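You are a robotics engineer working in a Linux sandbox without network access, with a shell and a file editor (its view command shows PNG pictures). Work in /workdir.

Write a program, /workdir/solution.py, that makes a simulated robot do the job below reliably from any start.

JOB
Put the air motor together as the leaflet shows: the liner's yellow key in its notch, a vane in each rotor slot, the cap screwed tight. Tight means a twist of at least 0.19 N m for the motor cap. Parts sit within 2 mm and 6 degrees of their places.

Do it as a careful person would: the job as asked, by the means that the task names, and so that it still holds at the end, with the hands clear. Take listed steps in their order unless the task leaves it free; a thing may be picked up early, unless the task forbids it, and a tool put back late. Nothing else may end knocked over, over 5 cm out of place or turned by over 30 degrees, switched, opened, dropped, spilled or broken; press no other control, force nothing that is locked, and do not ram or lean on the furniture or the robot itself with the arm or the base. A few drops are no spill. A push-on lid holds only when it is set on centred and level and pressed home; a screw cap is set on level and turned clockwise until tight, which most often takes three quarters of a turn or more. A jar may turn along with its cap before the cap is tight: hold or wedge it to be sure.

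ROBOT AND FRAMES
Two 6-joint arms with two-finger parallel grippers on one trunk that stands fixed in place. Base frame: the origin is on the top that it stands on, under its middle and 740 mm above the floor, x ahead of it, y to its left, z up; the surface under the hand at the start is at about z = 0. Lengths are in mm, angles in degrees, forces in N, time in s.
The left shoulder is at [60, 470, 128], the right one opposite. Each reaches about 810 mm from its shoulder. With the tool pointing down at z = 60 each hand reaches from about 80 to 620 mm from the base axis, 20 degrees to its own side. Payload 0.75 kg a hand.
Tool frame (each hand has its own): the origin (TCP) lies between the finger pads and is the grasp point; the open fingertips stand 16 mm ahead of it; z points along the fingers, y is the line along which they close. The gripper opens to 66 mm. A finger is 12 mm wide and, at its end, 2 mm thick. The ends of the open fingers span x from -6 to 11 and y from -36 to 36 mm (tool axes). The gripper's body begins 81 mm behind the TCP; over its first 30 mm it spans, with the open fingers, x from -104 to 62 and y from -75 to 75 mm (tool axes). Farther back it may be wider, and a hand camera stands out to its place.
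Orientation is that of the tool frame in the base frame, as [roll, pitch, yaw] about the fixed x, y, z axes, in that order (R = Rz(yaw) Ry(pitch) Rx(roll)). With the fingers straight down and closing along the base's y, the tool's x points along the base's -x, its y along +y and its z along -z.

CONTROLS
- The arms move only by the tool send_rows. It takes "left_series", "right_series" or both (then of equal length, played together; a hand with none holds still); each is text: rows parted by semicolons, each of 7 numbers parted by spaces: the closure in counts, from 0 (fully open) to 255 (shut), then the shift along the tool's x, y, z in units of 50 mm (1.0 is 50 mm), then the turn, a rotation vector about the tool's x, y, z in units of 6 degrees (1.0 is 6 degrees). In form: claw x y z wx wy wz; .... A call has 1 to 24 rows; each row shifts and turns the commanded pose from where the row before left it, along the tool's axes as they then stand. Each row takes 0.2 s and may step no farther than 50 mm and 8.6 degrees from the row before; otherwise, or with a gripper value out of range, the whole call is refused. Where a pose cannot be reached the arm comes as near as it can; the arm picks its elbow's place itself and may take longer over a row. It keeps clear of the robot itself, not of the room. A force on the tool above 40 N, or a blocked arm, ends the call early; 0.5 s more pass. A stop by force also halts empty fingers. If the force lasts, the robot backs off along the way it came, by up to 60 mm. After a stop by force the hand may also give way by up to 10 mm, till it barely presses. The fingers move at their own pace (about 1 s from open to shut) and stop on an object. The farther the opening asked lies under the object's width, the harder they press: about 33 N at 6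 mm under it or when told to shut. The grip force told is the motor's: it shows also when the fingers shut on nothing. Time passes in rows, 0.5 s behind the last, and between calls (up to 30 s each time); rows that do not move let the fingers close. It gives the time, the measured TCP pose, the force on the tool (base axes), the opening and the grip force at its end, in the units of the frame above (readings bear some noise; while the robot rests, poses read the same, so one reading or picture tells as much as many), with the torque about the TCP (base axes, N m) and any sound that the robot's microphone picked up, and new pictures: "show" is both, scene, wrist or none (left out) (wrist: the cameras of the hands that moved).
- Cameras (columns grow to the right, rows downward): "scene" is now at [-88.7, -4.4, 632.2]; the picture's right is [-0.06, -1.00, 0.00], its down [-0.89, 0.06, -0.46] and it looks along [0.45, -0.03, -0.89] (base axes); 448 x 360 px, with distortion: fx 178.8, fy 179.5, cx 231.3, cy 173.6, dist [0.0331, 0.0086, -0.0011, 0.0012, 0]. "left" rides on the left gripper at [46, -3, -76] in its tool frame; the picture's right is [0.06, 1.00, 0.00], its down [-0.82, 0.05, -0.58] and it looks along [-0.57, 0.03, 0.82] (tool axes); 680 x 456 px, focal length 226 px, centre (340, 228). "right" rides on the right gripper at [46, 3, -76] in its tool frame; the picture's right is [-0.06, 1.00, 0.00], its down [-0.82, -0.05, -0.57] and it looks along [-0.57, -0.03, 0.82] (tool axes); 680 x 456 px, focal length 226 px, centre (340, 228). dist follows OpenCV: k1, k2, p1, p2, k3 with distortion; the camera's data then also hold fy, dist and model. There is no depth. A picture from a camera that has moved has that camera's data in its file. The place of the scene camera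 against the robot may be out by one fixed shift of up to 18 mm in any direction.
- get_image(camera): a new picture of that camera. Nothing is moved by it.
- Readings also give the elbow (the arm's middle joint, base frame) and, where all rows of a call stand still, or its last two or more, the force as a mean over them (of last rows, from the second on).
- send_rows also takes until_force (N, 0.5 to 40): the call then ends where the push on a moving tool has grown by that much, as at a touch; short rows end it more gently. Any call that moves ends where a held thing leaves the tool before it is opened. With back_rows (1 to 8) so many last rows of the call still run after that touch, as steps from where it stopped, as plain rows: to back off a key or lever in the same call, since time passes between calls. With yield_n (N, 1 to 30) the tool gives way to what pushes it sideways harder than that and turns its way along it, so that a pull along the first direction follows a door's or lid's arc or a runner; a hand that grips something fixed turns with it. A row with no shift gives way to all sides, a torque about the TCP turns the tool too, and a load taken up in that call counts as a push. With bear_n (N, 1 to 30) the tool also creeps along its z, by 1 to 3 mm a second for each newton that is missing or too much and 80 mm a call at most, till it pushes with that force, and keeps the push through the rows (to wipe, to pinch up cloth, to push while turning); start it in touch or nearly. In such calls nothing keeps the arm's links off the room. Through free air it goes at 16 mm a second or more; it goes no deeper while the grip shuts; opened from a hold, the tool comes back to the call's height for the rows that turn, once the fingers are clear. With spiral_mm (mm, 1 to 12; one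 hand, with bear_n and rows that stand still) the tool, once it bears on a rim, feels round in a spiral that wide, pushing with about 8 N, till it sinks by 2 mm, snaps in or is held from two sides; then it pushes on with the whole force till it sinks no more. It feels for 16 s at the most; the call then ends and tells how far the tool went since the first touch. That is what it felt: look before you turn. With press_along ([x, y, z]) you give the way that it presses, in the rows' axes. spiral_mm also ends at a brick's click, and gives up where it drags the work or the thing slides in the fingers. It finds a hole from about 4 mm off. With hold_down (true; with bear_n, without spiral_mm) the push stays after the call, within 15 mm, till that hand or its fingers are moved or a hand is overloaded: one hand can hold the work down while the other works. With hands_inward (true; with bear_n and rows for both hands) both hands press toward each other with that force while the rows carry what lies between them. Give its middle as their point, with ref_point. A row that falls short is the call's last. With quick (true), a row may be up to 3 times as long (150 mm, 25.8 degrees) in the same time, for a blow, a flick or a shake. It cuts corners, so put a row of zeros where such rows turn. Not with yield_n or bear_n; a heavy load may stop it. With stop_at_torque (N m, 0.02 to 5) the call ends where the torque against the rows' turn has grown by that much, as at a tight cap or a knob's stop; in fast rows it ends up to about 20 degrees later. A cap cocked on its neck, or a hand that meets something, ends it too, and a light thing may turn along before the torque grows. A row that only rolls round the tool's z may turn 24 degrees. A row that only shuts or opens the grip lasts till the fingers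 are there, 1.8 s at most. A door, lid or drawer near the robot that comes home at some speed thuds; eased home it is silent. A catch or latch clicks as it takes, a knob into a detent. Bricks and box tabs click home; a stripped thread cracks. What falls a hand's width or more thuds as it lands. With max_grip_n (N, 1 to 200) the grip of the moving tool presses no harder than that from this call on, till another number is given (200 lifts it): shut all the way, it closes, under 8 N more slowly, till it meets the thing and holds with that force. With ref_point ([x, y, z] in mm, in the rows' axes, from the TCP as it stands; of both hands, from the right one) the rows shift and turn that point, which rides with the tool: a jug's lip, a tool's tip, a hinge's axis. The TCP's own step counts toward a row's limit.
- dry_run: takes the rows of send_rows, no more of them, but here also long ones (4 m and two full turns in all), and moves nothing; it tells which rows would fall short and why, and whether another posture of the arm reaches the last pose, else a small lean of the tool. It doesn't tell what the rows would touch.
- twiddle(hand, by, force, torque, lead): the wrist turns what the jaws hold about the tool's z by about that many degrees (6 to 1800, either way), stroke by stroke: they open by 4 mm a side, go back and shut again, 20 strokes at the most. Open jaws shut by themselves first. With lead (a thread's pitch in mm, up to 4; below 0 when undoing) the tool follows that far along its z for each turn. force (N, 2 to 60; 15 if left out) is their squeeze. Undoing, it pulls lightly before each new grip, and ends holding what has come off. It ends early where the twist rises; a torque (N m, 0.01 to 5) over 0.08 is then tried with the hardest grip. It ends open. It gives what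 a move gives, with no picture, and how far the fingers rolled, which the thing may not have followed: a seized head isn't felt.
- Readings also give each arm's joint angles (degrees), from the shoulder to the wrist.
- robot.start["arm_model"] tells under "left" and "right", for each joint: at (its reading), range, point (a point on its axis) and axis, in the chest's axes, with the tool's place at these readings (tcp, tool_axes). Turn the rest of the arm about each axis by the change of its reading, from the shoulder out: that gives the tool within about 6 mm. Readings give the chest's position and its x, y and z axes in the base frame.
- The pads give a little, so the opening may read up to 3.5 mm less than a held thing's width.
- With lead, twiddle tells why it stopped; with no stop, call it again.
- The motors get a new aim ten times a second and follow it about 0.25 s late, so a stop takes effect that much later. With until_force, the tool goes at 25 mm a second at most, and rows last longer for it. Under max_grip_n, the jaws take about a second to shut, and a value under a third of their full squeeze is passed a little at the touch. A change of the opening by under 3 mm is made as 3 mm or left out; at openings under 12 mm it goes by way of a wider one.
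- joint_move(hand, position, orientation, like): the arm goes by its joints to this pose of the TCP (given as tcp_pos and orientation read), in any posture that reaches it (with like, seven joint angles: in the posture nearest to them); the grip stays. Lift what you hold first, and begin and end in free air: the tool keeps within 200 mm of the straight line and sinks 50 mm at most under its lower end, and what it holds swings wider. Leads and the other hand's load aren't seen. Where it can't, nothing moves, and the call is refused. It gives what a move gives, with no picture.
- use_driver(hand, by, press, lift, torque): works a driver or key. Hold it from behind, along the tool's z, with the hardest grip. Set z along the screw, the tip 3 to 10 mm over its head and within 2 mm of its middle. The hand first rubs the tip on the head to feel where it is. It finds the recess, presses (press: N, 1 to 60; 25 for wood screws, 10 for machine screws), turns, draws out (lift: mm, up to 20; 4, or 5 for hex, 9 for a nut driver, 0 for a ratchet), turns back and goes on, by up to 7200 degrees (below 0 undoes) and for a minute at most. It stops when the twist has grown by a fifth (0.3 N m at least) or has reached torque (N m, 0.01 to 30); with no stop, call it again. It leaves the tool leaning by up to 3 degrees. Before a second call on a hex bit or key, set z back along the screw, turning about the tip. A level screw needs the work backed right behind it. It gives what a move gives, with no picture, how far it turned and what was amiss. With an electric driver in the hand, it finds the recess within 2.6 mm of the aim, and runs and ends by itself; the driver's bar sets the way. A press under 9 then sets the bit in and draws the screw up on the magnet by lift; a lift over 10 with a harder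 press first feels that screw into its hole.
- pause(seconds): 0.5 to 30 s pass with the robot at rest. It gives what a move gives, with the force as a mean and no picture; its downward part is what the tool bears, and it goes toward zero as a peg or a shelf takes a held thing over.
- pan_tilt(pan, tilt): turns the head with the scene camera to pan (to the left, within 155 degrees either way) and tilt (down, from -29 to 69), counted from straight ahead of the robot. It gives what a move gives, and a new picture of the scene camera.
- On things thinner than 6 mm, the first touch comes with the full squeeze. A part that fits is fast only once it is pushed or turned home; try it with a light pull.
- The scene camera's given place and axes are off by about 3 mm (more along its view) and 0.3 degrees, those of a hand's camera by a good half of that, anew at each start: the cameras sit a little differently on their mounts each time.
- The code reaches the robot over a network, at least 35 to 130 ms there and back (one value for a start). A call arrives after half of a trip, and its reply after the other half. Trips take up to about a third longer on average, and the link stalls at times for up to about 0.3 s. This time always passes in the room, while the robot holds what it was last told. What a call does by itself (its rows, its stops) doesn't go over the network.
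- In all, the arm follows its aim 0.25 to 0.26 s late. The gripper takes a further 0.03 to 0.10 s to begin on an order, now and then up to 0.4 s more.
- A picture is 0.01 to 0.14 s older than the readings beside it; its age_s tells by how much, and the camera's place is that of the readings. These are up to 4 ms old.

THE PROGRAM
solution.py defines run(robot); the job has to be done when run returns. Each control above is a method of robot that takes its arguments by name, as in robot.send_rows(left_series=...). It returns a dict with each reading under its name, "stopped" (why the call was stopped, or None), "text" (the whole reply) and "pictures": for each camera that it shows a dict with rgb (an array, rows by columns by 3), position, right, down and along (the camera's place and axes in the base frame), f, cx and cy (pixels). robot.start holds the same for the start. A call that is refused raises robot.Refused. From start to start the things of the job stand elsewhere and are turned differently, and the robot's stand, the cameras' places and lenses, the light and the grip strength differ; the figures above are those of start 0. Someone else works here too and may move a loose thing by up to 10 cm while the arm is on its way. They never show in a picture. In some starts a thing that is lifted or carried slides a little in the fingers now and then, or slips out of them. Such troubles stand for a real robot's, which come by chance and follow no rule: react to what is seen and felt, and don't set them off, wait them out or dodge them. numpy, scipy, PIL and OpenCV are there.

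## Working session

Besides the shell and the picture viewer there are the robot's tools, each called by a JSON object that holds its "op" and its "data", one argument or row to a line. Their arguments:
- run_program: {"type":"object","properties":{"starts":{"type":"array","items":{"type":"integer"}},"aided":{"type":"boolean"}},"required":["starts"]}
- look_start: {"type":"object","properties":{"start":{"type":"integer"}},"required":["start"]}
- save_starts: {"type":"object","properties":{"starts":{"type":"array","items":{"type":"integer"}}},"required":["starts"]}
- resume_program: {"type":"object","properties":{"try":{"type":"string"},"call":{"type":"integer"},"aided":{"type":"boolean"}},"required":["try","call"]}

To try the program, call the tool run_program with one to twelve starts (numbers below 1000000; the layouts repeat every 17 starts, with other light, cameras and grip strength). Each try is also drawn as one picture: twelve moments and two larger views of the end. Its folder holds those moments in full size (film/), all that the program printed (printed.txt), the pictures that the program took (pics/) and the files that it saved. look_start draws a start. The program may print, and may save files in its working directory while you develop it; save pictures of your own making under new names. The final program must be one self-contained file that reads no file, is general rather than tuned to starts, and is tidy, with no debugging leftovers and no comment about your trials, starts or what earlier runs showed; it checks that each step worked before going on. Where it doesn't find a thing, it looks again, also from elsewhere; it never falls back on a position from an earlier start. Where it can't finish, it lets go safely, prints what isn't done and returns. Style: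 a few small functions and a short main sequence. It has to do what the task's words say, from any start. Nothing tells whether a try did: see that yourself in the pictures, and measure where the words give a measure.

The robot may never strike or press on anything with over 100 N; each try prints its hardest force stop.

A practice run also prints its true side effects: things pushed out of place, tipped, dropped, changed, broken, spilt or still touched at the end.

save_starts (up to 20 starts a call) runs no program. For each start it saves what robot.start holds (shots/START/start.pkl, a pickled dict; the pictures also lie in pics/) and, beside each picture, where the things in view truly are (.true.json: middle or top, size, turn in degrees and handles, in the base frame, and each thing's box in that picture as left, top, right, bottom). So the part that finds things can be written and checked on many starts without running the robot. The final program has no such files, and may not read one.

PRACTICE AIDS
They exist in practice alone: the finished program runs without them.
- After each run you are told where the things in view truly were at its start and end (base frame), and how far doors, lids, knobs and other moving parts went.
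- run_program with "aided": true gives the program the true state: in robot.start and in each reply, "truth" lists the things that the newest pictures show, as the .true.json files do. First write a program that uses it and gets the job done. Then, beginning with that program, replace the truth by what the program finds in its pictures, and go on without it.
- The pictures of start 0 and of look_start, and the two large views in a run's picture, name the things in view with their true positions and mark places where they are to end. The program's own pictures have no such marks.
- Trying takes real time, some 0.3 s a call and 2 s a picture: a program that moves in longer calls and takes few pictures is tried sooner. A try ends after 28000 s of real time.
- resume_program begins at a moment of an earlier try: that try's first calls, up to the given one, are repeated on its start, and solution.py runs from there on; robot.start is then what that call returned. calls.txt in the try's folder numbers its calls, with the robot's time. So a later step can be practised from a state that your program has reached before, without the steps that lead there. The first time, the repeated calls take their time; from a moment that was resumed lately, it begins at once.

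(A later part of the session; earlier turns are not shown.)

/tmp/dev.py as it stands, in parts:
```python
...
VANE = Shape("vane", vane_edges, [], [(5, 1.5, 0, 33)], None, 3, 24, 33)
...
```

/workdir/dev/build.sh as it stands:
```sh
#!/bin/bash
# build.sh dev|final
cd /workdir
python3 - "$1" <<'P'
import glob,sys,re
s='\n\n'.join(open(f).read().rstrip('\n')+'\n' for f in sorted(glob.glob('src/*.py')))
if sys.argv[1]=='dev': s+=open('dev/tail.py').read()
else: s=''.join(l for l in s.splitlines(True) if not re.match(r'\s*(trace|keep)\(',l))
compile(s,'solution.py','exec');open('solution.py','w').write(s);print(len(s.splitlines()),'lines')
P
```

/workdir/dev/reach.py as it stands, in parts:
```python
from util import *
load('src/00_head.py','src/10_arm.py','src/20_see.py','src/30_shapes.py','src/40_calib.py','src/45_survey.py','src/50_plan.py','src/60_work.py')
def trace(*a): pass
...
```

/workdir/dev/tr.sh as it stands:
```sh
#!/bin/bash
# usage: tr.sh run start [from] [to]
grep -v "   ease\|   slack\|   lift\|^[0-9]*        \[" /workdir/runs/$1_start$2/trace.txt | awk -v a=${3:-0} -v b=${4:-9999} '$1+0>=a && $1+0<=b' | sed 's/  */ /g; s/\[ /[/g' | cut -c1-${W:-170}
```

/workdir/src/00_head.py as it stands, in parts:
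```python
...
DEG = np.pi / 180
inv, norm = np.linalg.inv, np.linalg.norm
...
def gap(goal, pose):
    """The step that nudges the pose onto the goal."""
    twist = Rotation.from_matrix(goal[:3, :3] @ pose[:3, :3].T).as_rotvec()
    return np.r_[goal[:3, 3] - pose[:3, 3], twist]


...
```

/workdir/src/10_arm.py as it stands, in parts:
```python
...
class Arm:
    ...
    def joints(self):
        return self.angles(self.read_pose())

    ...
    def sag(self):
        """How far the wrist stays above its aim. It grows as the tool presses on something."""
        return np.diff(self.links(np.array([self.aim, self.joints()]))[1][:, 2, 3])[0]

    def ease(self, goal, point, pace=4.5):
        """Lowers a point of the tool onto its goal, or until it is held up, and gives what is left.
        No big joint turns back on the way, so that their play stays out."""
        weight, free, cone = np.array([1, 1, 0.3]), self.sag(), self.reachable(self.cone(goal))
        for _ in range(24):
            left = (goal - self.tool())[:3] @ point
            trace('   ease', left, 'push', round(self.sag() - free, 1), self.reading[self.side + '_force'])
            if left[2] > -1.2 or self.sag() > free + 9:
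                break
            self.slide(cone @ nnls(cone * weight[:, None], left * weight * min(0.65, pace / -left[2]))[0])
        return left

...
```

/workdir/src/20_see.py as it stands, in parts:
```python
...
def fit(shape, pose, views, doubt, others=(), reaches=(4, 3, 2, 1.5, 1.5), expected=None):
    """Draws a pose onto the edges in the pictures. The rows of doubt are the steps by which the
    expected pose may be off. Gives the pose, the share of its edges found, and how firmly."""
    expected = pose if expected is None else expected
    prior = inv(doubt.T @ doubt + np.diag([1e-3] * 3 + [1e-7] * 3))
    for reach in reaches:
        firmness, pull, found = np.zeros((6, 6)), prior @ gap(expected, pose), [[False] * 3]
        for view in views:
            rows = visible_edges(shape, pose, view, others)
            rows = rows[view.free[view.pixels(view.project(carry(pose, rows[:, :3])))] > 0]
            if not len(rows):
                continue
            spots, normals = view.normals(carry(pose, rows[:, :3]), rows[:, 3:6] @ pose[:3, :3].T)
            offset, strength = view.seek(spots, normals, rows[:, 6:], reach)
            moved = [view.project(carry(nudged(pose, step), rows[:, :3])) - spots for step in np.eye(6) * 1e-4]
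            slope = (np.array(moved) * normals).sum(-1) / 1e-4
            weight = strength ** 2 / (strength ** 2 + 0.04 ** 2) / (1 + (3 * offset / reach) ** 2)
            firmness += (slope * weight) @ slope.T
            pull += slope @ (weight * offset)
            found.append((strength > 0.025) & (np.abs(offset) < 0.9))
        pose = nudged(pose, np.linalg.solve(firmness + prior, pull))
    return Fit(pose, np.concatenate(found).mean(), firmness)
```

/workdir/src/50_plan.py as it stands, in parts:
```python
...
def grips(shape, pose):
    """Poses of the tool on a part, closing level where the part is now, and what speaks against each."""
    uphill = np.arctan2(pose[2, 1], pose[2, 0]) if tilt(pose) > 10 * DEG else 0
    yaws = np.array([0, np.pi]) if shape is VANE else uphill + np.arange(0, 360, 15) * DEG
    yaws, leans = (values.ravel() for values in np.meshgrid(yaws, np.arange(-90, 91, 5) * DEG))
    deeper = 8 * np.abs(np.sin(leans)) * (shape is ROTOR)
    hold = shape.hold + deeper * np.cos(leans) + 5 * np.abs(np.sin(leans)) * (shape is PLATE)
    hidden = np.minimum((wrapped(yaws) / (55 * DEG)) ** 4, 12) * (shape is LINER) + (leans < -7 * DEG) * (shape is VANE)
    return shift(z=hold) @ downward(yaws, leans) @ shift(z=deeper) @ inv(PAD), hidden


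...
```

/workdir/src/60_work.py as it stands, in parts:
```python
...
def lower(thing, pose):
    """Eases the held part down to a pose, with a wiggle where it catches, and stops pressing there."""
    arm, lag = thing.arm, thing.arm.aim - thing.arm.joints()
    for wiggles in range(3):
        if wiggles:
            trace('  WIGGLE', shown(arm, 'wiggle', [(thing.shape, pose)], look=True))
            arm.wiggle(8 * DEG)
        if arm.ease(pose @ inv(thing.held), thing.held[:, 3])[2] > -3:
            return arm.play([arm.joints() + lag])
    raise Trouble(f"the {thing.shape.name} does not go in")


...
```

```bash
cd /workdir; python3 - <<'E'
import re
def sub(f,a,b):
    s=open(f).read(); assert s.count(a)==1,(f,a,s.count(a)); open(f,'w').write(s.replace(a,b))
sub('src/20_see.py',"prior @ gap(expected, pose), [[False] * 3]","prior @ gap(expected, pose), []")
sub('src/20_see.py',"found.append((strength > 0.025) & (np.abs(offset) < 0.9))","found.extend((strength > 0.025) & (np.abs(offset) < 0.9))")
sub('src/20_see.py',"np.concatenate(found).mean()","sum(found) / max(len(found) + 3, 40)")
sub('src/10_arm.py','''    def ease(self, goal, point, pace=4.5):
        """Lowers a point of the tool onto its goal, or until it is held up, and gives what is left.
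        No big joint turns back on the way, so that their play stays out."""
        weight, free, cone''','''    def ease(self, goal, point, press=9.0):
        """Lowers a point of the tool onto its goal, or until the sag has grown by press, and gives
        what is left. No big joint turns back on the way, so that their play stays out."""
        weight, free, cone''')
sub('src/10_arm.py',"self.sag() > free + 9","self.sag() > free + press")
sub('src/10_arm.py',"min(0.65, pace / -left[2])","min(0.65, 4.5 / -left[2])")
sub('src/60_work.py','''    arm, lag = thing.arm, thing.arm.aim - thing.arm.joints()
    for wiggles in range(3):
        if wiggles:
''','''    arm, lag, free = thing.arm, thing.arm.aim - thing.arm.joints(), thing.arm.sag()
    for press in (9, 13, 17):
        if press > 9:
''')
sub('src/60_work.py',"thing.held[:, 3])[2] > -3:\n            return arm.play","thing.held[:, 3], free + press - arm.sag())[2] > -3:\n            return arm.play")
sub('src/50_plan.py',"+ (leans < -7 * DEG) * (shape is VANE)","+ 2 * (leans < -7 * DEG) * (shape is VANE)")
E
grep -n "expected=" src/*.py; python3 dev/reach.py 2>&1 | tail -40
```

```text
src/20_see.py:178:def fit(shape, pose, views, doubt, others=(), reaches=(4, 3, 2, 1.5, 1.5), expected=None):
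0 [342. -52.] 0.5r0 1.1r10 3.3l25 3.1l25 4.2l25 2.3l20 0.5r0 0.6r5 1.2
1 [338.  52.] 0.5l0 2.0l-10 0.7l0 0.7l0 0.6l0 0.6l0 2.0r20 2.0r20 1.1
2 [286.   0.] 1.3r15 1.3r5 3.1l15 0.9l5 0.7l0 0.9l5 0.6r5 0.6r5 0.7
3 [286.  -4.] 0.6l5 3.9l10 0.9l5 0.9l5 0.7l5 0.7l5 0.6r5 0.6r5 0.6
4 [ 190. -100.] 0.5r0 0.7r0 1.4r-5 2.0l15 2.6l20 2.7l20 0.6r0 1.9r0 1.2
5 [186.  52.] 0.5l0 1.0r10 1.2l10 0.7l0 0.7l0 0.7l0 0.6l5 1.4l-10 0.6
6 [286. -44.] 1.2l10 2.8r10 1.4l10 1.7l15 1.9l15 2.3l15 0.5r0 0.5r0 1.3
7 [342. -56.] 2.1l20 1.2r0 1.8r15 2.6l20 4.6l30 3.4l25 0.5r0 0.9r10 1.3
8 [142.   0.] 0.5l0 1.2r0 0.7l0 1.7l0 0.7l-5 1.6l0 0.5r0 0.5r0 0.6
9 [246.   0.] 0.6r0 0.8l0 0.6l0 0.6l0 0.7l0 0.6l5 0.5r0 0.6r0 0.6
10 [230.   0.] 0.5l0 1.7l0 0.7l0 0.7l0 0.7l0 0.7l0 0.9l-5 0.5r0 0.6
11 [234.  48.] 0.5l0 1.6r10 0.7l0 0.7l0 0.7l0 0.8l0 0.9r10 0.9l10 1.0
12 [238.   0.] 0.5l0 4.6l0 0.7l0 0.6l0 0.6l0 0.6l0 0.5r0 0.5r0 0.5
13 [338.  48.] 0.5l0 1.2l10 0.7l5 0.6l0 0.7l0 0.6l0 1.9r20 1.9r20 0.9
14 [242.  56.] 0.5l0 2.9r25 0.8l5 0.7l0 0.7l0 0.7l0 1.2r10 1.2l10 1.2
15 [242. -96.] 1.2r15 0.7r5 5.8r-25 3.1r20 4.4l30 2.4l20 0.8r0 0.5r0 1.2
16 [294. -96.] [relay 0.7r [ 132. -216.    0.]] 7.2l45 0.6r0 5.9l35 4.2l30 4.7l30 3.2l25 0.5r0 0.5r0 8.0
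```

```bash
cd /workdir; python3 - <<'E'
def sub(f,a,b):
    s=open(f).read(); assert s.count(a)==1,(f,a,s.count(a)); open(f,'w').write(s.replace(a,b))
sub('src/20_see.py',"reaches=(4, 3, 2, 1.5, 1.5), expected=None):","reaches=(4, 3, 2, 1.5, 1.5)):")
sub('src/20_see.py',"""    expected = pose if expected is None else expected
    prior = inv(""","""    expected, prior = pose, inv(""")
sub('src/20_see.py','''by which the
    expected pose may be off.''','''by which the
    given pose may be off.''')
E
dev/build.sh dev; nproc
```

```text
1348 lines
2
```

{"op": "run_program", "data": {
  "starts": [103,104,105,106,107,108,110,111,112,113,115,116],
  "aided": true
}}

```text
start 103: the program ran to its end; ended at 734 s after 694 calls; force stops 0; side effects: none; picture: runs/026_start103/film.png
truly, at the start (base frame, mm): slotted rotor middle [151.0, 203.0, 27.0], turned -105.0 degrees; rotor vane middle [255.0, 269.0, 21.0], turned 11.0 degrees; rotor vane middle [261.0, 234.0, 21.0], turned 11.0 degrees; rotor vane middle [268.0, 199.0, 21.0], turned 11.0 degrees; rotor vane middle [275.0, 163.0, 21.0], turned 11.0 degrees; cylinder liner middle [277.0, -75.0, 17.0], turned 13.0 degrees; brass end plate middle [327.0, -176.0, 5.0], turned 75.0 degrees; motor cap middle [426.0, -55.0, 22.0], turned 71.0 degrees; vane block middle [258.0, 250.0, 8.0], turned -79.0 degrees; leaflet middle [654.0, 153.0, 133.0], turned -90.0 degrees
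truly, at the end (base frame, mm): slotted rotor middle [345.0, 50.0, 79.0], turned -93.0 degrees; brass end plate middle [345.0, 51.0, 101.0], turned 90.0 degrees; motor cap middle [345.0, 50.0, 89.0], turned 87.0 degrees; vane block middle [258.0, 253.0, 8.0], turned -79.0 degrees
Trouble: the left arm refused a move: it found no way there; nothing moved.
The air motor is together and its cap is tight.

start 104: the program ran to its end; ended at 890 s after 812 calls; force stops 0; side effects: none; picture: runs/026_start104/film.png
truly, at the start (base frame, mm): slotted rotor middle [443.0, -28.0, 27.0], turned -49.0 degrees; rotor vane middle [391.0, 138.0, 21.0], turned 29.0 degrees; rotor vane middle [409.0, 107.0, 21.0], turned 29.0 degrees; rotor vane middle [426.0, 75.0, 21.0], turned 29.0 degrees; rotor vane middle [444.0, 44.0, 21.0], turned 29.0 degrees; cylinder liner middle [172.0, -275.0, 17.0], turned 147.0 degrees; brass end plate middle [372.0, -284.0, 5.0], turned -154.0 degrees; motor cap middle [271.0, -120.0, 22.0], turned -136.0 degrees; vane block middle [401.0, 121.0, 8.0], turned -61.0 degrees; leaflet middle [635.0, -113.0, 133.0], turned -89.0 degrees
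truly, at the end (base frame, mm): slotted rotor middle [295.0, 0.0, 79.0], turned -25.0 degrees; brass end plate middle [295.0, 1.0, 101.0], turned 113.0 degrees; motor cap middle [295.0, 0.0, 89.0], turned -135.0 degrees; vane block middle [400.0, 123.0, 8.0], turned -61.0 degrees; notebook middle [625.0, 480.0, 7.0], turned -84.0 degrees; torch middle [665.0, -470.0, 22.0], turned -105.0 degrees
Trouble: the right arm was stopped: stopped (right hand): the held thing left the tool; the commanded pose is now the measured one.
Trouble: the right arm was stopped: stopped in row 7 (right hand): the held thing left the tool; the commanded pose is now the measured one.
The air motor is together and its cap is tight.

start 105: the program ran to its end; ended at 730 s after 667 calls; force stops 0; side effects: none; picture: runs/026_start105/film.png
truly, at the start (base frame, mm): slotted rotor middle [165.0, 287.0, 27.0], turned -98.0 degrees; rotor vane middle [274.0, 266.0, 21.0], turned -4.0 degrees; rotor vane middle [271.0, 230.0, 21.0], turned -4.0 degrees; rotor vane middle [268.0, 194.0, 21.0], turned -4.0 degrees; rotor vane middle [265.0, 158.0, 21.0], turned -4.0 degrees; cylinder liner middle [423.0, 28.0, 17.0], turned 101.0 degrees; brass end plate middle [424.0, -190.0, 5.0], turned 179.0 degrees; motor cap middle [132.0, -346.0, 22.0], turned 150.0 degrees; vane block middle [272.0, 246.0, 8.0], turned -94.0 degrees; torch middle [665.0, -470.0, 22.0], turned -105.0 degrees; notebook middle [625.0, 480.0, 7.0], turned -84.0 degrees; leaflet middle [635.0, 95.0, 133.0], turned -86.0 degrees
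truly, at the end (base frame, mm): slotted rotor middle [295.0, 0.0, 79.0], turned -108.0 degrees; brass end plate middle [295.0, 0.0, 101.0], turned -150.0 degrees; motor cap middle [295.0, 0.0, 89.0], turned 152.0 degrees; vane block middle [273.0, 249.0, 8.0], turned -94.0 degrees; notebook middle [625.0, 480.0, 7.0], turned -84.0 degrees; torch middle [665.0, -470.0, 22.0], turned -105.0 degrees
The air motor is together and its cap is tight.

start 106: the program ran to its end; ended at 894 s after 746 calls; force stops 0; side effects: none; picture: runs/026_start106/film.png
truly, at the start (base frame, mm): slotted rotor middle [244.0, -9.0, 27.0], turned -23.0 degrees; rotor vane middle [283.0, 151.0, 21.0], turned -28.0 degrees; rotor vane middle [266.0, 119.0, 21.0], turned -28.0 degrees; rotor vane middle [249.0, 88.0, 21.0], turned -28.0 degrees; rotor vane middle [232.0, 56.0, 21.0], turned -28.0 degrees; cylinder liner middle [305.0, -244.0, 17.0], turned -145.0 degrees; brass end plate middle [372.0, -40.0, 5.0], turned 87.0 degrees; motor cap middle [85.0, -75.0, 22.0], turned 102.0 degrees; vane block middle [273.0, 133.0, 8.0], turned -118.0 degrees; leaflet middle [538.0, 8.0, 133.0], turned -84.0 degrees; notebook middle [525.0, 380.0, 7.0], turned -84.0 degrees
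truly, at the end (base frame, mm): slotted rotor middle [195.0, -100.0, 79.0], turned -22.0 degrees; cylinder liner middle [193.0, -100.0, 79.0], turned -89.0 degrees; brass end plate middle [195.0, -100.0, 101.0], turned 101.0 degrees; motor cap middle [195.0, -100.0, 89.0], turned 119.0 degrees; notebook middle [525.0, 380.0, 7.0], turned -84.0 degrees; vane block middle [276.0, 133.0, 8.0], turned -118.0 degrees; torch middle [565.0, -570.0, 22.0], turned -105.0 degrees
Trouble: the right arm was stopped: stopped in row 7 (right hand): the held thing left the tool; the commanded pose is now the measured one.
The air motor is together and its cap is tight.

start 107: the program ran to its end; ended at 790 s after 699 calls; force stops 0; side effects: none; picture: runs/026_start107/film.png
truly, at the start (base frame, mm): slotted rotor middle [279.0, 244.0, 27.0], turned -103.0 degrees; cylinder liner middle [196.0, -361.0, 17.0], turned -84.0 degrees; brass end plate middle [179.0, -71.0, 5.0], turned -18.0 degrees; motor cap middle [30.0, 103.0, 22.0], turned 80.0 degrees; torch middle [565.0, -420.0, 22.0], turned -105.0 degrees; notebook middle [525.0, 530.0, 7.0], turned -84.0 degrees; vane block middle [189.0, 235.0, 8.0], turned -76.0 degrees; masking tape middle [565.0, -820.0, 13.0], turned -90.0 degrees
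truly, at the end (base frame, mm): slotted rotor middle [195.0, 50.0, 79.0], turned -117.0 degrees; brass end plate middle [196.0, 50.0, 101.0], turned -4.0 degrees; motor cap middle [195.0, 50.0, 89.0], turned -54.0 degrees; vane block middle [190.0, 234.0, 8.0], turned -76.0 degrees; torch middle [565.0, -420.0, 22.0], turned -105.0 degrees; notebook middle [525.0, 530.0, 7.0], turned -84.0 degrees
Trouble: the liner is not where it was.
The air motor is together and its cap is tight.

start 108: the program ran to its end; ended at 800 s after 694 calls; force stops 0; side effects: none; picture: runs/026_start108/film.png
truly, at the start (base frame, mm): slotted rotor middle [199.0, 95.0, 27.0], turned 108.0 degrees; rotor vane middle [293.0, 258.0, 21.0], turned 34.0 degrees; rotor vane middle [313.0, 228.0, 21.0], turned 34.0 degrees; rotor vane middle [333.0, 198.0, 21.0], turned 34.0 degrees; rotor vane middle [353.0, 168.0, 21.0], turned 34.0 degrees; cylinder liner middle [276.0, 62.0, 17.0], turned 50.0 degrees; brass end plate middle [173.0, -191.0, 5.0], turned 0.0 degrees; motor cap middle [185.0, -286.0, 22.0], turned 93.0 degrees; leaflet middle [503.0, -124.0, 133.0], turned -93.0 degrees; vane block middle [305.0, 241.0, 8.0], turned -56.0 degrees
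truly, at the end (base frame, mm): slotted rotor middle [295.0, -50.0, 79.0], turned 78.0 degrees; rotor vane middle [293.0, -61.0, 79.0], turned -100.0 degrees; rotor vane middle [298.0, -37.0, 79.0], turned -98.0 degrees; rotor vane middle [284.0, -47.0, 79.0], turned -11.0 degrees; rotor vane middle [307.0, -52.0, 79.0], turned -13.0 degrees; cylinder liner middle [293.0, -50.0, 79.0], turned -90.0 degrees; brass end plate middle [295.0, -49.0, 101.0], turned -15.0 degrees; motor cap middle [295.0, -50.0, 89.0], turned 98.0 degrees; vane block middle [305.0, 241.0, 8.0], turned -56.0 degrees; leaflet middle [503.0, -124.0, 133.0], turned -93.0 degrees; notebook middle [625.0, 430.0, 7.0], turned -84.0 degrees; torch middle [665.0, -520.0, 22.0], turned -105.0 degrees
The air motor is together and its cap is tight.

start 110: the program ran to its end; ended at 785 s after 671 calls; force stops 0; side effects: none; picture: runs/026_start110/film.png
truly, at the start (base frame, mm): slotted rotor middle [198.0, 199.0, 27.0], turned 5.0 degrees; cylinder liner middle [90.0, -160.0, 17.0], turned 170.0 degrees; brass end plate middle [200.0, -147.0, 5.0], turned 72.0 degrees; motor cap middle [260.0, -247.0, 22.0], turned -165.0 degrees; torch middle [515.0, -470.0, 22.0], turned -105.0 degrees; notebook middle [475.0, 480.0, 7.0], turned -84.0 degrees; vane block middle [100.0, 260.0, 8.0], turned -101.0 degrees
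truly, at the end (base frame, mm): slotted rotor middle [145.0, 0.0, 79.0], turned -28.0 degrees; brass end plate middle [144.0, 0.0, 101.0], turned 87.0 degrees; motor cap middle [145.0, 0.0, 89.0], turned -134.0 degrees; notebook middle [475.0, 480.0, 7.0], turned -84.0 degrees; torch middle [515.0, -470.0, 22.0], turned -105.0 degrees; vane block middle [100.0, 257.0, 8.0], turned -101.0 degrees
The air motor is together and its cap is tight.

start 111: the program ran to its end; ended at 767 s after 687 calls; force stops 0; side effects: none; picture: runs/026_start111/film.png
truly, at the start (base frame, mm): slotted rotor middle [132.0, 3.0, 27.0], turned -15.0 degrees; rotor vane middle [327.0, 285.0, 21.0], turned -3.0 degrees; rotor vane middle [326.0, 249.0, 21.0], turned -3.0 degrees; rotor vane middle [324.0, 213.0, 21.0], turned -3.0 degrees; rotor vane middle [322.0, 177.0, 21.0], turned -3.0 degrees; cylinder liner middle [214.0, 181.0, 17.0], turned 126.0 degrees; brass end plate middle [226.0, -345.0, 5.0], turned -38.0 degrees; motor cap middle [94.0, -146.0, 22.0], turned -67.0 degrees; vane block middle [326.0, 265.0, 8.0], turned -93.0 degrees; leaflet middle [607.0, 57.0, 133.0], turned -89.0 degrees
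truly, at the end (base frame, mm): slotted rotor middle [245.0, 0.0, 79.0], turned -29.0 degrees; rotor vane middle [235.0, 6.0, 79.0], turned -29.0 degrees; rotor vane middle [239.0, -11.0, 79.0], turned -119.0 degrees; rotor vane middle [256.0, -6.0, 79.0], turned -30.0 degrees; rotor vane middle [251.0, 11.0, 79.0], turned -119.0 degrees; cylinder liner middle [244.0, 0.0, 79.0], turned -90.0 degrees; brass end plate middle [244.0, 0.0, 101.0], turned -9.0 degrees; motor cap middle [245.0, 0.0, 89.0], turned -53.0 degrees; vane block middle [330.0, 267.0, 8.0], turned -92.0 degrees; notebook middle [575.0, 480.0, 7.0], turned -84.0 degrees; torch middle [615.0, -470.0, 22.0], turned -105.0 degrees
The air motor is together and its cap is tight.

start 112: the program ran to its end; ended at 781 s after 680 calls; force stops 0; side effects: none; picture: runs/026_start112/film.png
truly, at the start (base frame, mm): slotted rotor middle [334.0, 109.0, 27.0], turned -27.0 degrees; cylinder liner middle [138.0, 21.0, 17.0], turned 159.0 degrees; brass end plate middle [332.0, 8.0, 5.0], turned -1.0 degrees; motor cap middle [113.0, -235.0, 22.0], turned -28.0 degrees; torch middle [615.0, -470.0, 22.0], turned -105.0 degrees; vane block middle [115.0, 258.0, 8.0], turned -99.0 degrees; notebook middle [575.0, 480.0, 7.0], turned -84.0 degrees
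truly, at the end (base frame, mm): slotted rotor middle [245.0, 0.0, 79.0], turned -30.0 degrees; cylinder liner middle [244.0, 0.0, 79.0], turned -90.0 degrees; brass end plate middle [245.0, 0.0, 101.0], turned -5.0 degrees; motor cap middle [245.0, 0.0, 89.0], turned -25.0 degrees; vane block middle [116.0, 258.0, 8.0], turned -99.0 degrees; notebook middle [575.0, 480.0, 7.0], turned -84.0 degrees; torch middle [615.0, -470.0, 22.0], turned -105.0 degrees
The air motor is together and its cap is tight.

start 113: the program ran to its end; ended at 789 s after 659 calls; force stops 0; side effects: none; picture: runs/026_start113/film.png
truly, at the start (base frame, mm): slotted rotor middle [101.0, 123.0, 27.0], turned 143.0 degrees; rotor vane middle [252.0, 236.0, 21.0], turned 35.0 degrees; rotor vane middle [272.0, 206.0, 21.0], turned 35.0 degrees; rotor vane middle [293.0, 177.0, 21.0], turned 35.0 degrees; rotor vane middle [314.0, 147.0, 21.0], turned 35.0 degrees; cylinder liner middle [335.0, -30.0, 17.0], turned 65.0 degrees; brass end plate middle [264.0, -210.0, 5.0], turned 107.0 degrees; motor cap middle [194.0, -78.0, 22.0], turned -23.0 degrees; vane block middle [263.0, 219.0, 8.0], turned -55.0 degrees; leaflet middle [559.0, 25.0, 133.0], turned -84.0 degrees
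truly, at the end (base frame, mm): slotted rotor middle [245.0, 50.0, 79.0], turned 158.0 degrees; brass end plate middle [245.0, 50.0, 101.0], turned 138.0 degrees; motor cap middle [245.0, 50.0, 89.0], turned -3.0 degrees; vane block middle [266.0, 218.0, 8.0], turned -55.0 degrees; notebook middle [575.0, 530.0, 7.0], turned -84.0 degrees; torch middle [615.0, -420.0, 22.0], turned -105.0 degrees
The air motor is together and its cap is tight.

start 115: the program ran to its end; ended at 748 s after 668 calls; force stops 0; side effects: none; picture: runs/026_start115/film.png
truly, at the start (base frame, mm): slotted rotor middle [181.0, 113.0, 27.0], turned 59.0 degrees; rotor vane middle [298.0, 246.0, 21.0], turned -12.0 degrees; rotor vane middle [291.0, 210.0, 21.0], turned -12.0 degrees; rotor vane middle [283.0, 175.0, 21.0], turned -12.0 degrees; rotor vane middle [276.0, 140.0, 21.0], turned -12.0 degrees; cylinder liner middle [422.0, 129.0, 17.0], turned 121.0 degrees; brass end plate middle [379.0, -162.0, 5.0], turned 82.0 degrees; motor cap middle [463.0, -31.0, 22.0], turned -107.0 degrees; vane block middle [294.0, 226.0, 8.0], turned -102.0 degrees; leaflet middle [631.0, 16.0, 133.0], turned -88.0 degrees
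truly, at the end (base frame, mm): slotted rotor middle [345.0, 50.0, 79.0], turned 74.0 degrees; brass end plate middle [345.0, 50.0, 101.0], turned 98.0 degrees; motor cap middle [345.0, 50.0, 89.0], turned -87.0 degrees; vane block middle [296.0, 229.0, 8.0], turned -102.0 degrees
The air motor is together and its cap is tight.

start 116: the program ran to its end; ended at 728 s after 661 calls; force stops 0; side effects: none; picture: runs/026_start116/film.png
truly, at the start (base frame, mm): slotted rotor middle [375.0, 217.0, 27.0], turned 169.0 degrees; cylinder liner middle [102.0, -71.0, 17.0], turned 54.0 degrees; brass end plate middle [258.0, -217.0, 5.0], turned -113.0 degrees; motor cap middle [322.0, -48.0, 22.0], turned 145.0 degrees; leaflet middle [552.0, 117.0, 133.0], turned -81.0 degrees; vane block middle [124.0, 229.0, 8.0], turned -94.0 degrees
truly, at the end (base frame, mm): slotted rotor middle [245.0, 50.0, 79.0], turned 153.0 degrees; brass end plate middle [245.0, 50.0, 101.0], turned -96.0 degrees; motor cap middle [245.0, 50.0, 89.0], turned 150.0 degrees; vane block middle [125.0, 226.0, 8.0], turned -93.0 degrees; notebook middle [575.0, 530.0, 7.0], turned -84.0 degrees; torch middle [615.0, -420.0, 22.0], turned -105.0 degrees; leaflet middle [552.0, 117.0, 133.0], turned -81.0 degrees
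The air motor is together and its cap is tight.
```

```bash
cd /workdir; python3 dev/sum.py 026
```

```text
== 026_start103 694 end 747 robot 624 | insp r0.75 l0.93 p0.92 c0.94 
  gates 1.2 | 0.1 | 1.5 0.5 | 1.4 0.3 | 0.9 | 1.7z2 0.6 | 2.0 1.7 0.8 | 1.2 | | 
  done r0.69/-2.0 l0.75/1.0 v0.73/3.0 v0.6/13.0 v0.77/6.0 v0.75/5.0 p0.95/-1.0 c0.7/-2.0 c0.76/-1.0
  low 299:rotor 0.4
   160 TROUBLE the left arm refused a move: it found no way there; nothing moved
   686 tight stroke 3 [0.03 0.06 0.05 0.27 0.33 0.33]
== 026_start104 812 end 921 robot 773 | insp r0.78 l0.95 p0.93 p0.93 p0.93 c0.96 
  gates 0.7 | 0.8 | 1.3 | 0.8 | 0.4 | 0.7 | 0.6 | 1.4 0.3 | | 
  done r0.72/-0.5 l0.67/1.0 v0.72/0.0 v0.66/3.0 v0.79/-1.0 v0.79/-1.0 p0.96/-0.5 c0.77/0.5 c0.75/1.0
   164 slip liner 0.82 [-2.5 -0.1  8.2  0.1 -7.2 -2.5]
   471 TROUBLE the right arm was stopped: stopped (right hand): the held thing left the tool; the commanded pose is now the measured one
   532 TROUBLE the right arm was stopped: stopped in row 7 (right hand): the held thing left the tool; the commanded pose is now the measured one
   802 tight stroke 3 [0.03 0.03 0.25 0.25 0.35 0.37]
== 026_start105 667 end 755 robot 609 | insp r0.86 l0.89 p0.95 c0.79 
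  gates 1.1 | 1.0 | 0.6 | 0.4 | 0.8 | 0.9 | 0.4 | 1.9 0.5 | | 
  done r0.68/1.0 l0.62/0.5 v0.66/-2.0 v0.73/4.0 v0.58/-0.5 v0.79/0.5 p0.96/-1.5 c0.77/-2.0 c0.75/-2.0
   656 tight stroke 3 [0.14 0.22 0.24 0.3  0.36 0.43]
== 026_start106 746 end 958 robot 764 | insp r0.89 l0.93 p0.93 c0.93 c0.94 
  gates 0.2z2 | 0.4 | 1.0z2 | 0.9 | 1.6 0.8 | 0.7 | 0.4 | 0.2 | | 
  done r0.8/0.5 l0.65/-1.0 v0.69/-0.5 v0.63/0.5 v0.67/13.0 v0.78/0.5 p0.96/-1.0 c0.82/-2.0 c0.8/-2.0
  low 98:held rotor 0.47
   106 slip rotor 0.8 [-0.3  0.2  2.9 -0.3 -0.2  0.2]
   549 TROUBLE the right arm was stopped: stopped in row 7 (right hand): the held thing left the tool; the commanded pose is now the measured one
   736 tight stroke 3 [0.1  0.02 0.02 0.27 0.39 0.36]
== 026_start107 699 end 900 robot 700 | insp r0.74 l0.92 l0.94 p0.89 c0.93 
  gates 0.1z5 | 0.6 | 0.4 | 0.9 | 0.9 | 0.5 | 0.5 | 0.6 | | 
  done r0.79/0.0 l0.72/1.0 v0.72/-0.5 v0.57/4.0 v0.78/-1.0 v0.71/-1.5 p0.96/0.0 c0.92/-1.0 c0.73/0.0
  low 94:held rotor 0.44, 136:sight liner 0.0, 575:housing 0.22
   102 slip rotor 0.8 [-0.6  0.1  5.2 -0.2  1.2 -1.1]
   136 TROUBLE the liner is not where it was
   575 slip cap 0.74 [ 0.3 -0.1  3.2 -0.   1.7 -0.1]
   689 tight stroke 3 [-0.    0.19  0.23  0.28  0.33  0.33]
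== 026_start108 694 end 815 robot 671 | insp r0.77 l0.80 p0.90 c0.90 
  gates 0.6 | 1.4 0.8 | 0.2 | 1.5 1.4 2.3 | 1.9 0.6z-5 | 0.2 | 0.7 | 0.6 | | 
  done r0.56/-2.0 l0.68/-1.5 v0.81/-1.5 v0.74/0.0 v0.69/3.0 v0.77/-0.5 p0.97/-0.5 c0.82/0.5 c0.81/-2.0
  low 571:housing 0.35
   368 slip vane 0.89 [ 1.7  0.1  0.3 -0.  -0.   0. ]
   684 tight stroke 3 [0.04 0.08 0.18 0.23 0.34 0.4 ]
== 026_start110 671 end 834 robot 662 | insp r0.84 l0.89 p0.93 c0.93 
  gates 1.3 1.0 | 0.6 | 2.2 0.5 | 1.1 | 1.3 | 0.7 | 1.0 | 0.6 | | 
  done r0.68/-2.0 l0.6/-0.5 v0.75/-0.5 v0.77/2.5 v0.61/-0.5 v0.78/2.0 p0.96/-2.0 c0.81/-2.0 c0.8/0.5
  low 543:housing 0.44
   662 tight stroke 5 [0.02 0.15 0.19 0.18 0.32 0.33]
== 026_start111 687 end 779 robot 638 | insp r0.87 l0.91 p0.91 c0.94 
  gates 0.3 | 0.9 | 0.5 | 1.2 | 0.7 | 1.1 | 1.2 | 1.4 1.2 | | 
  done r0.8/-0.5 l0.62/1.5 v0.68/3.5 v0.58/12.0 v0.82/0.5 v0.73/-1.5 p0.96/-1.0 c0.79/-1.0 c0.77/-0.5
  low 556:housing 0.41, 566:housing 0.44
   100 slip rotor 0.74 [ 0.  -0.2  3.1  0.2 -0.1 -0.4]
   677 tight stroke 3 [0.04 0.04 0.03 0.06 0.33 0.41]
== 026_start112 680 end 787 robot 653 | insp r0.80 l0.85 p0.91 c0.95 
  gates 1.5 0.6 | 0.6 | 0.6 | 1.0 | 0.4 | 1.1 | 0.6 | 1.4 1.8 1.6 | | 
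  done r0.72/0.0 l0.54/0.5 v0.66/5.0 v0.59/3.0 v0.8/2.0 v0.74/0.0 p0.96/-1.0 c0.78/0.0 c0.78/-2.0
  low 537:housing 0.35, 547:housing 0.44, 557:housing 0.43
   670 tight stroke 3 [0.03 0.05 0.17 0.25 0.37 0.35]
== 026_start113 659 end 815 robot 646 | insp r0.82 l0.88 p0.93 c0.95 
  gates 0.4 | 1.2 | 0.5 | 0.3 | 0.9 | 0.4 | 0.9 | 0.7 | | 
  done r0.69/0.0 l0.69/0.0 v0.63/4.5 v0.59/12.5 v0.8/-1.5 v0.72/-1.5 p0.95/-1.0 c0.69/-2.0 c0.73/1.5
   649 tight stroke 3 [0.09 0.08 0.28 0.29 0.34 0.35]
== 026_start115 668 end 737 robot 612 | insp r0.89 l0.85 p0.93 c0.93 
  gates 0.7 | 0.7 | 0.9 | 0.9 | 0.6 | 1.1 | 0.9 | 1.3 2.2 2.7 | | 
  done r0.69/0.0 l0.64/0.5 v0.65/3.5 v0.6/2.0 v0.76/1.0 v0.73/2.0 p0.95/-1.0 c0.72/-2.0 c0.72/-0.5
   168 slip liner 0.81 [-1.2  0.   4.3  0.3 -2.3  1.2]
   536 slip cap 0.79 [-1.3  0.2  1.8 -0.1 -4.   0.3]
   657 tight stroke 3 [0.05 0.04 0.18 0.26 0.31 0.36]
== 026_start116 661 end 794 robot 632 | insp r0.78 l0.86 p0.88 c0.87 
  gates 0.5 | 1.4 0.9 | 0.5 | 0.8 | 0.7 | 0.3 | 1.0 | 0.4 | | 
  done r0.73/-2.0 l0.73/0.0 v0.69/1.5 v0.58/3.5 v0.79/-2.0 v0.72/3.5 p0.96/-0.5 c0.67/-0.5 c0.77/-2.0
   534 slip cap 0.78 [ 1.8 -0.   4.4 -0.   0.5  0.1]
   652 tight stroke 3 [0.07 0.07 0.2  0.23 0.34 0.38]
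```

```bash
cd /workdir; dev/tr.sh 026 104 440 640 | cut -c1-220; echo; dev/tr.sh 026 106 520 620 | cut -c1-220
```

```text
442 around 110 
443 inspect end plate [0.93 0.93] [1.43 0.04 0.02 -0.04 0.06 0. ] tilt 0 T[372, -284, 5] y-154 t0
443 plan end plate 0.68 right lean 5 q [30.05 12.36 117.12 0.3 47.58 -1.55]
448 sight end plate 0.9 [0.07 0.16 0.06 -0. -0.02 0. ] T[372, -284, 5] y-154 t0
448 plan end plate 0.3 right lean 5 q [30.08 12.36 117.1 0.28 47.57 -1.52]
456 sight end plate 0.93 [0. -0.12 0.72 -0.04 0.07 -0.01] T[372, -284, 5] y-154 t0
460 grip 45.0 32.5 [-0.72 0.21 -0.76 -0.19 0.22 0.29]
469 held end plate 0.92 [0.64 0.04 -0.51 -0.04 0.97 0.04] w 45.0 T[373, -282, 37] y-155 t1
471 TROUBLE the right arm was stopped: stopped (right hand): the held thing left the tool; the commanded pose is now the measured one
492 still cap 0.93
492 pick_out end plate 0.95 [473. -170. 0.] 0 0
492 still vane block 0.91
492 vanes [0.05 0.02 0.01 0.04 0.02 0.02]
496 around 0 
500 around -110 
504 around 110 
505 inspect end plate [0.93 0.93] [-1.75 -1.75 0.1 0. 0.06 0.01] tilt 0 T[465, -172, 5] y-129 t0
505 plan end plate 0.77 right lean 5 q [34.25 35.87 77.44 4.97 65.96 -59.32]
510 sight end plate 0.82 [0.01 -0.07 0.09 0.02 0.01 -0.01] T[465, -172, 5] y-129 t0
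510 plan end plate 0.4 right lean 5 q [34.24 35.85 77.45 5. 65.96 -59.34]
518 sight end plate 0.93 [0.17 0.09 0.59 -0.08 0.02 0.03] T[465, -172, 5] y-129 t0
522 grip 45.1 32.9 [-0.64 -0.48 -0.52 -0.12 0.29 0.09]
532 TROUBLE the right arm was stopped: stopped in row 7 (right hand): the held thing left the tool; the commanded pose is now the measured one
560 still cap 0.92
560 pick_out end plate 0.96 [476. -169. 0.] 0 0
560 still vane block 0.91
560 vanes [0.03 0.03 0.03 0.03 0.03 0.03]
564 around 0 
568 around -110 
572 around 110 
573 inspect end plate [0.93 0.93] [-0.54 -0.25 0.03 -0.01 0.03 -0. ] tilt 0 T[469, -170, 5] y-128 t0
573 plan end plate 1.04 right lean 5 q [34.66 41.05 67.95 3.32 77.13 -147.84]
578 sight end plate 0.83 [-0.07 -0.01 -0.15 0. 0. -0. ] T[469, -170, 5] y-128 t0
578 plan end plate 0.86 right lean 5 q [34.66 41.05 67.98 3.32 77.1 -147.84]
586 sight end plate 0.79 [0.14 -0.04 0.48 -0.04 0. 0.01] T[469, -170, 5] y-128 t0
591 grip 45.1 33.3 [-0.65 1.19 -0.3 -0.24 0.21 -0.13]
602 held end plate 0.91 [0.52 0.09 -0.61 -0.17 0.68 0.19] w 45.1 T[471, -167, 34] y-128 t0
606 held end plate 0.91 [0.03 -0.03 0.14 -0.21 0.51 0.27] w 45.1 T[300, -15, 149] y113 t2
606 housing 0.74 [-0.31 0.2 -0.08 0. -0. -0.02]
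613 held end plate 0.91 [0.18 0.02 -0.32 -0.02 0.14 0.03] w 45.1 T[295, 0, 112] y113 t1
613 gate [0.09 0.57 -1.01 0.62 -0.45 -0.1 ] q [62.76 32.69 61.94 -0.03 81.58 0.47]
628 housing 0.81 [0.46 -0.26 0.27 0. 0. 0.01]
628 done end plate 0.96 height -0.5 T[295, 1, 101] y113 t0
631 in place [0.91 0.93]
635 around 0 
639 around -110 

521 around 110 
522 inspect cap [0.93 0.93] [0.73 -1.34 -1.76 -0.14 -0.28 -0.08] tilt 0 T[85, -75, 22] y102 t0
522 plan cap 1.83 right lean 0 q [86.59 16.13 106.12 -0.79 57.19 114.74]
528 sight cap 0.82 [-0.25 0.25 0.54 -0.11 -0.15 -0.04] T[85, -75, 22] y102 t0
528 plan cap 1.47 right lean 0 q [86.72 16.18 105.93 -0.97 57.43 115.01]
536 sight cap 0.84 [-0.03 -0.2 0.03 -0.06 -0.12 0.03] T[85, -75, 22] y102 t0
542 grip 57.9 32.5 [-0.81 -0.24 -0.21 -0.23 0.34 -0.06]
549 TROUBLE the right arm was stopped: stopped in row 7 (right hand): the held thing left the tool; the commanded pose is now the measured one
575 pick_out cap 0.91 [84. -71. 0.] 0 0
575 still vane block 0.93
575 vanes [0.02 0.03 0.01 0.02 0.01 0.01]
579 around 0 
583 around -110 
588 around 110 
589 inspect cap [0.94 0.94] [0.62 -2.15 -1.72 -0.18 -0.23 -0.06] tilt 0 T[84, -73, 22] y100 t0
589 plan cap 1.83 right lean 0 q [86.6 16.5 105.54 -0.73 57.44 114.7 ]
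595 sight cap 0.81 [-0.3 0.38 0.4 -0.11 -0.12 -0.02] T[84, -73, 22] y100 t0
595 plan cap 1.47 right lean 0 q [86.72 16.59 105.31 -0.88 57.68 114.91]
603 sight cap 0.88 [0.05 -0.16 0.22 -0.09 -0.12 0.04] T[84, -73, 22] y100 t0
610 grip 57.9 32.1 [0.02 -0.56 -0.5 -0.17 0.26 -0. ]
619 held cap 0.92 [-0.27 0.1 -0.06 -0.19 -0.27 -0.01] w 57.9 T[83, -71, 51] y100 t0
```

```bash
cd /workdir; sed -n '455,475p;525,535p' runs/026_start104/calls.txt | cut -c1-260; ls runs/026_start104 runs/026_start104/film; cat runs/026_start104/printed.txt
```

```text
455 496.9 s send_rows
456 497.7 s send_rows
457 498.5 s send_rows
458 499.2 s send_rows
459 500.0 s send_rows
460 501.6 s send_rows
461 502.4 s send_rows
462 503.1 s send_rows
463 504.1 s send_rows
464 504.9 s send_rows
465 505.6 s send_rows
466 506.4 s send_rows
467 507.1 s send_rows
468 509.1 s send_rows
469 509.8 s send_rows
470 511.9 s send_rows
471 513.8 s joint_move
472 514.6 s send_rows
473 516.3 s joint_move
474 517.9 s joint_move
475 518.7 s send_rows
525 573.8 s send_rows
526 574.5 s send_rows
527 575.3 s send_rows
528 576.1 s send_rows
529 576.9 s send_rows
530 577.6 s send_rows
531 578.4 s send_rows
532 580.9 s send_rows
533 581.6 s send_rows
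534 582.4 s send_rows
535 583.2 s send_rows
runs/026_start104:
calls.txt
film
film.png
log.pkl
pics
printed.txt
solution.py
trace.txt

runs/026_start104/film:
00_0s.png
01_35s.png
02_95s.png
03_134s.png
04_178s.png
05_263s.png
06_354s.png
07_492s.png
08_565s.png
09_644s.png
10_761s.png
11_890s.png
Trouble: the right arm was stopped: stopped (right hand): the held thing left the tool; the commanded pose is now the measured one.
Trouble: the right arm was stopped: stopped in row 7 (right hand): the held thing left the tool; the commanded pose is now the measured one.
The air motor is together and its cap is tight.
```

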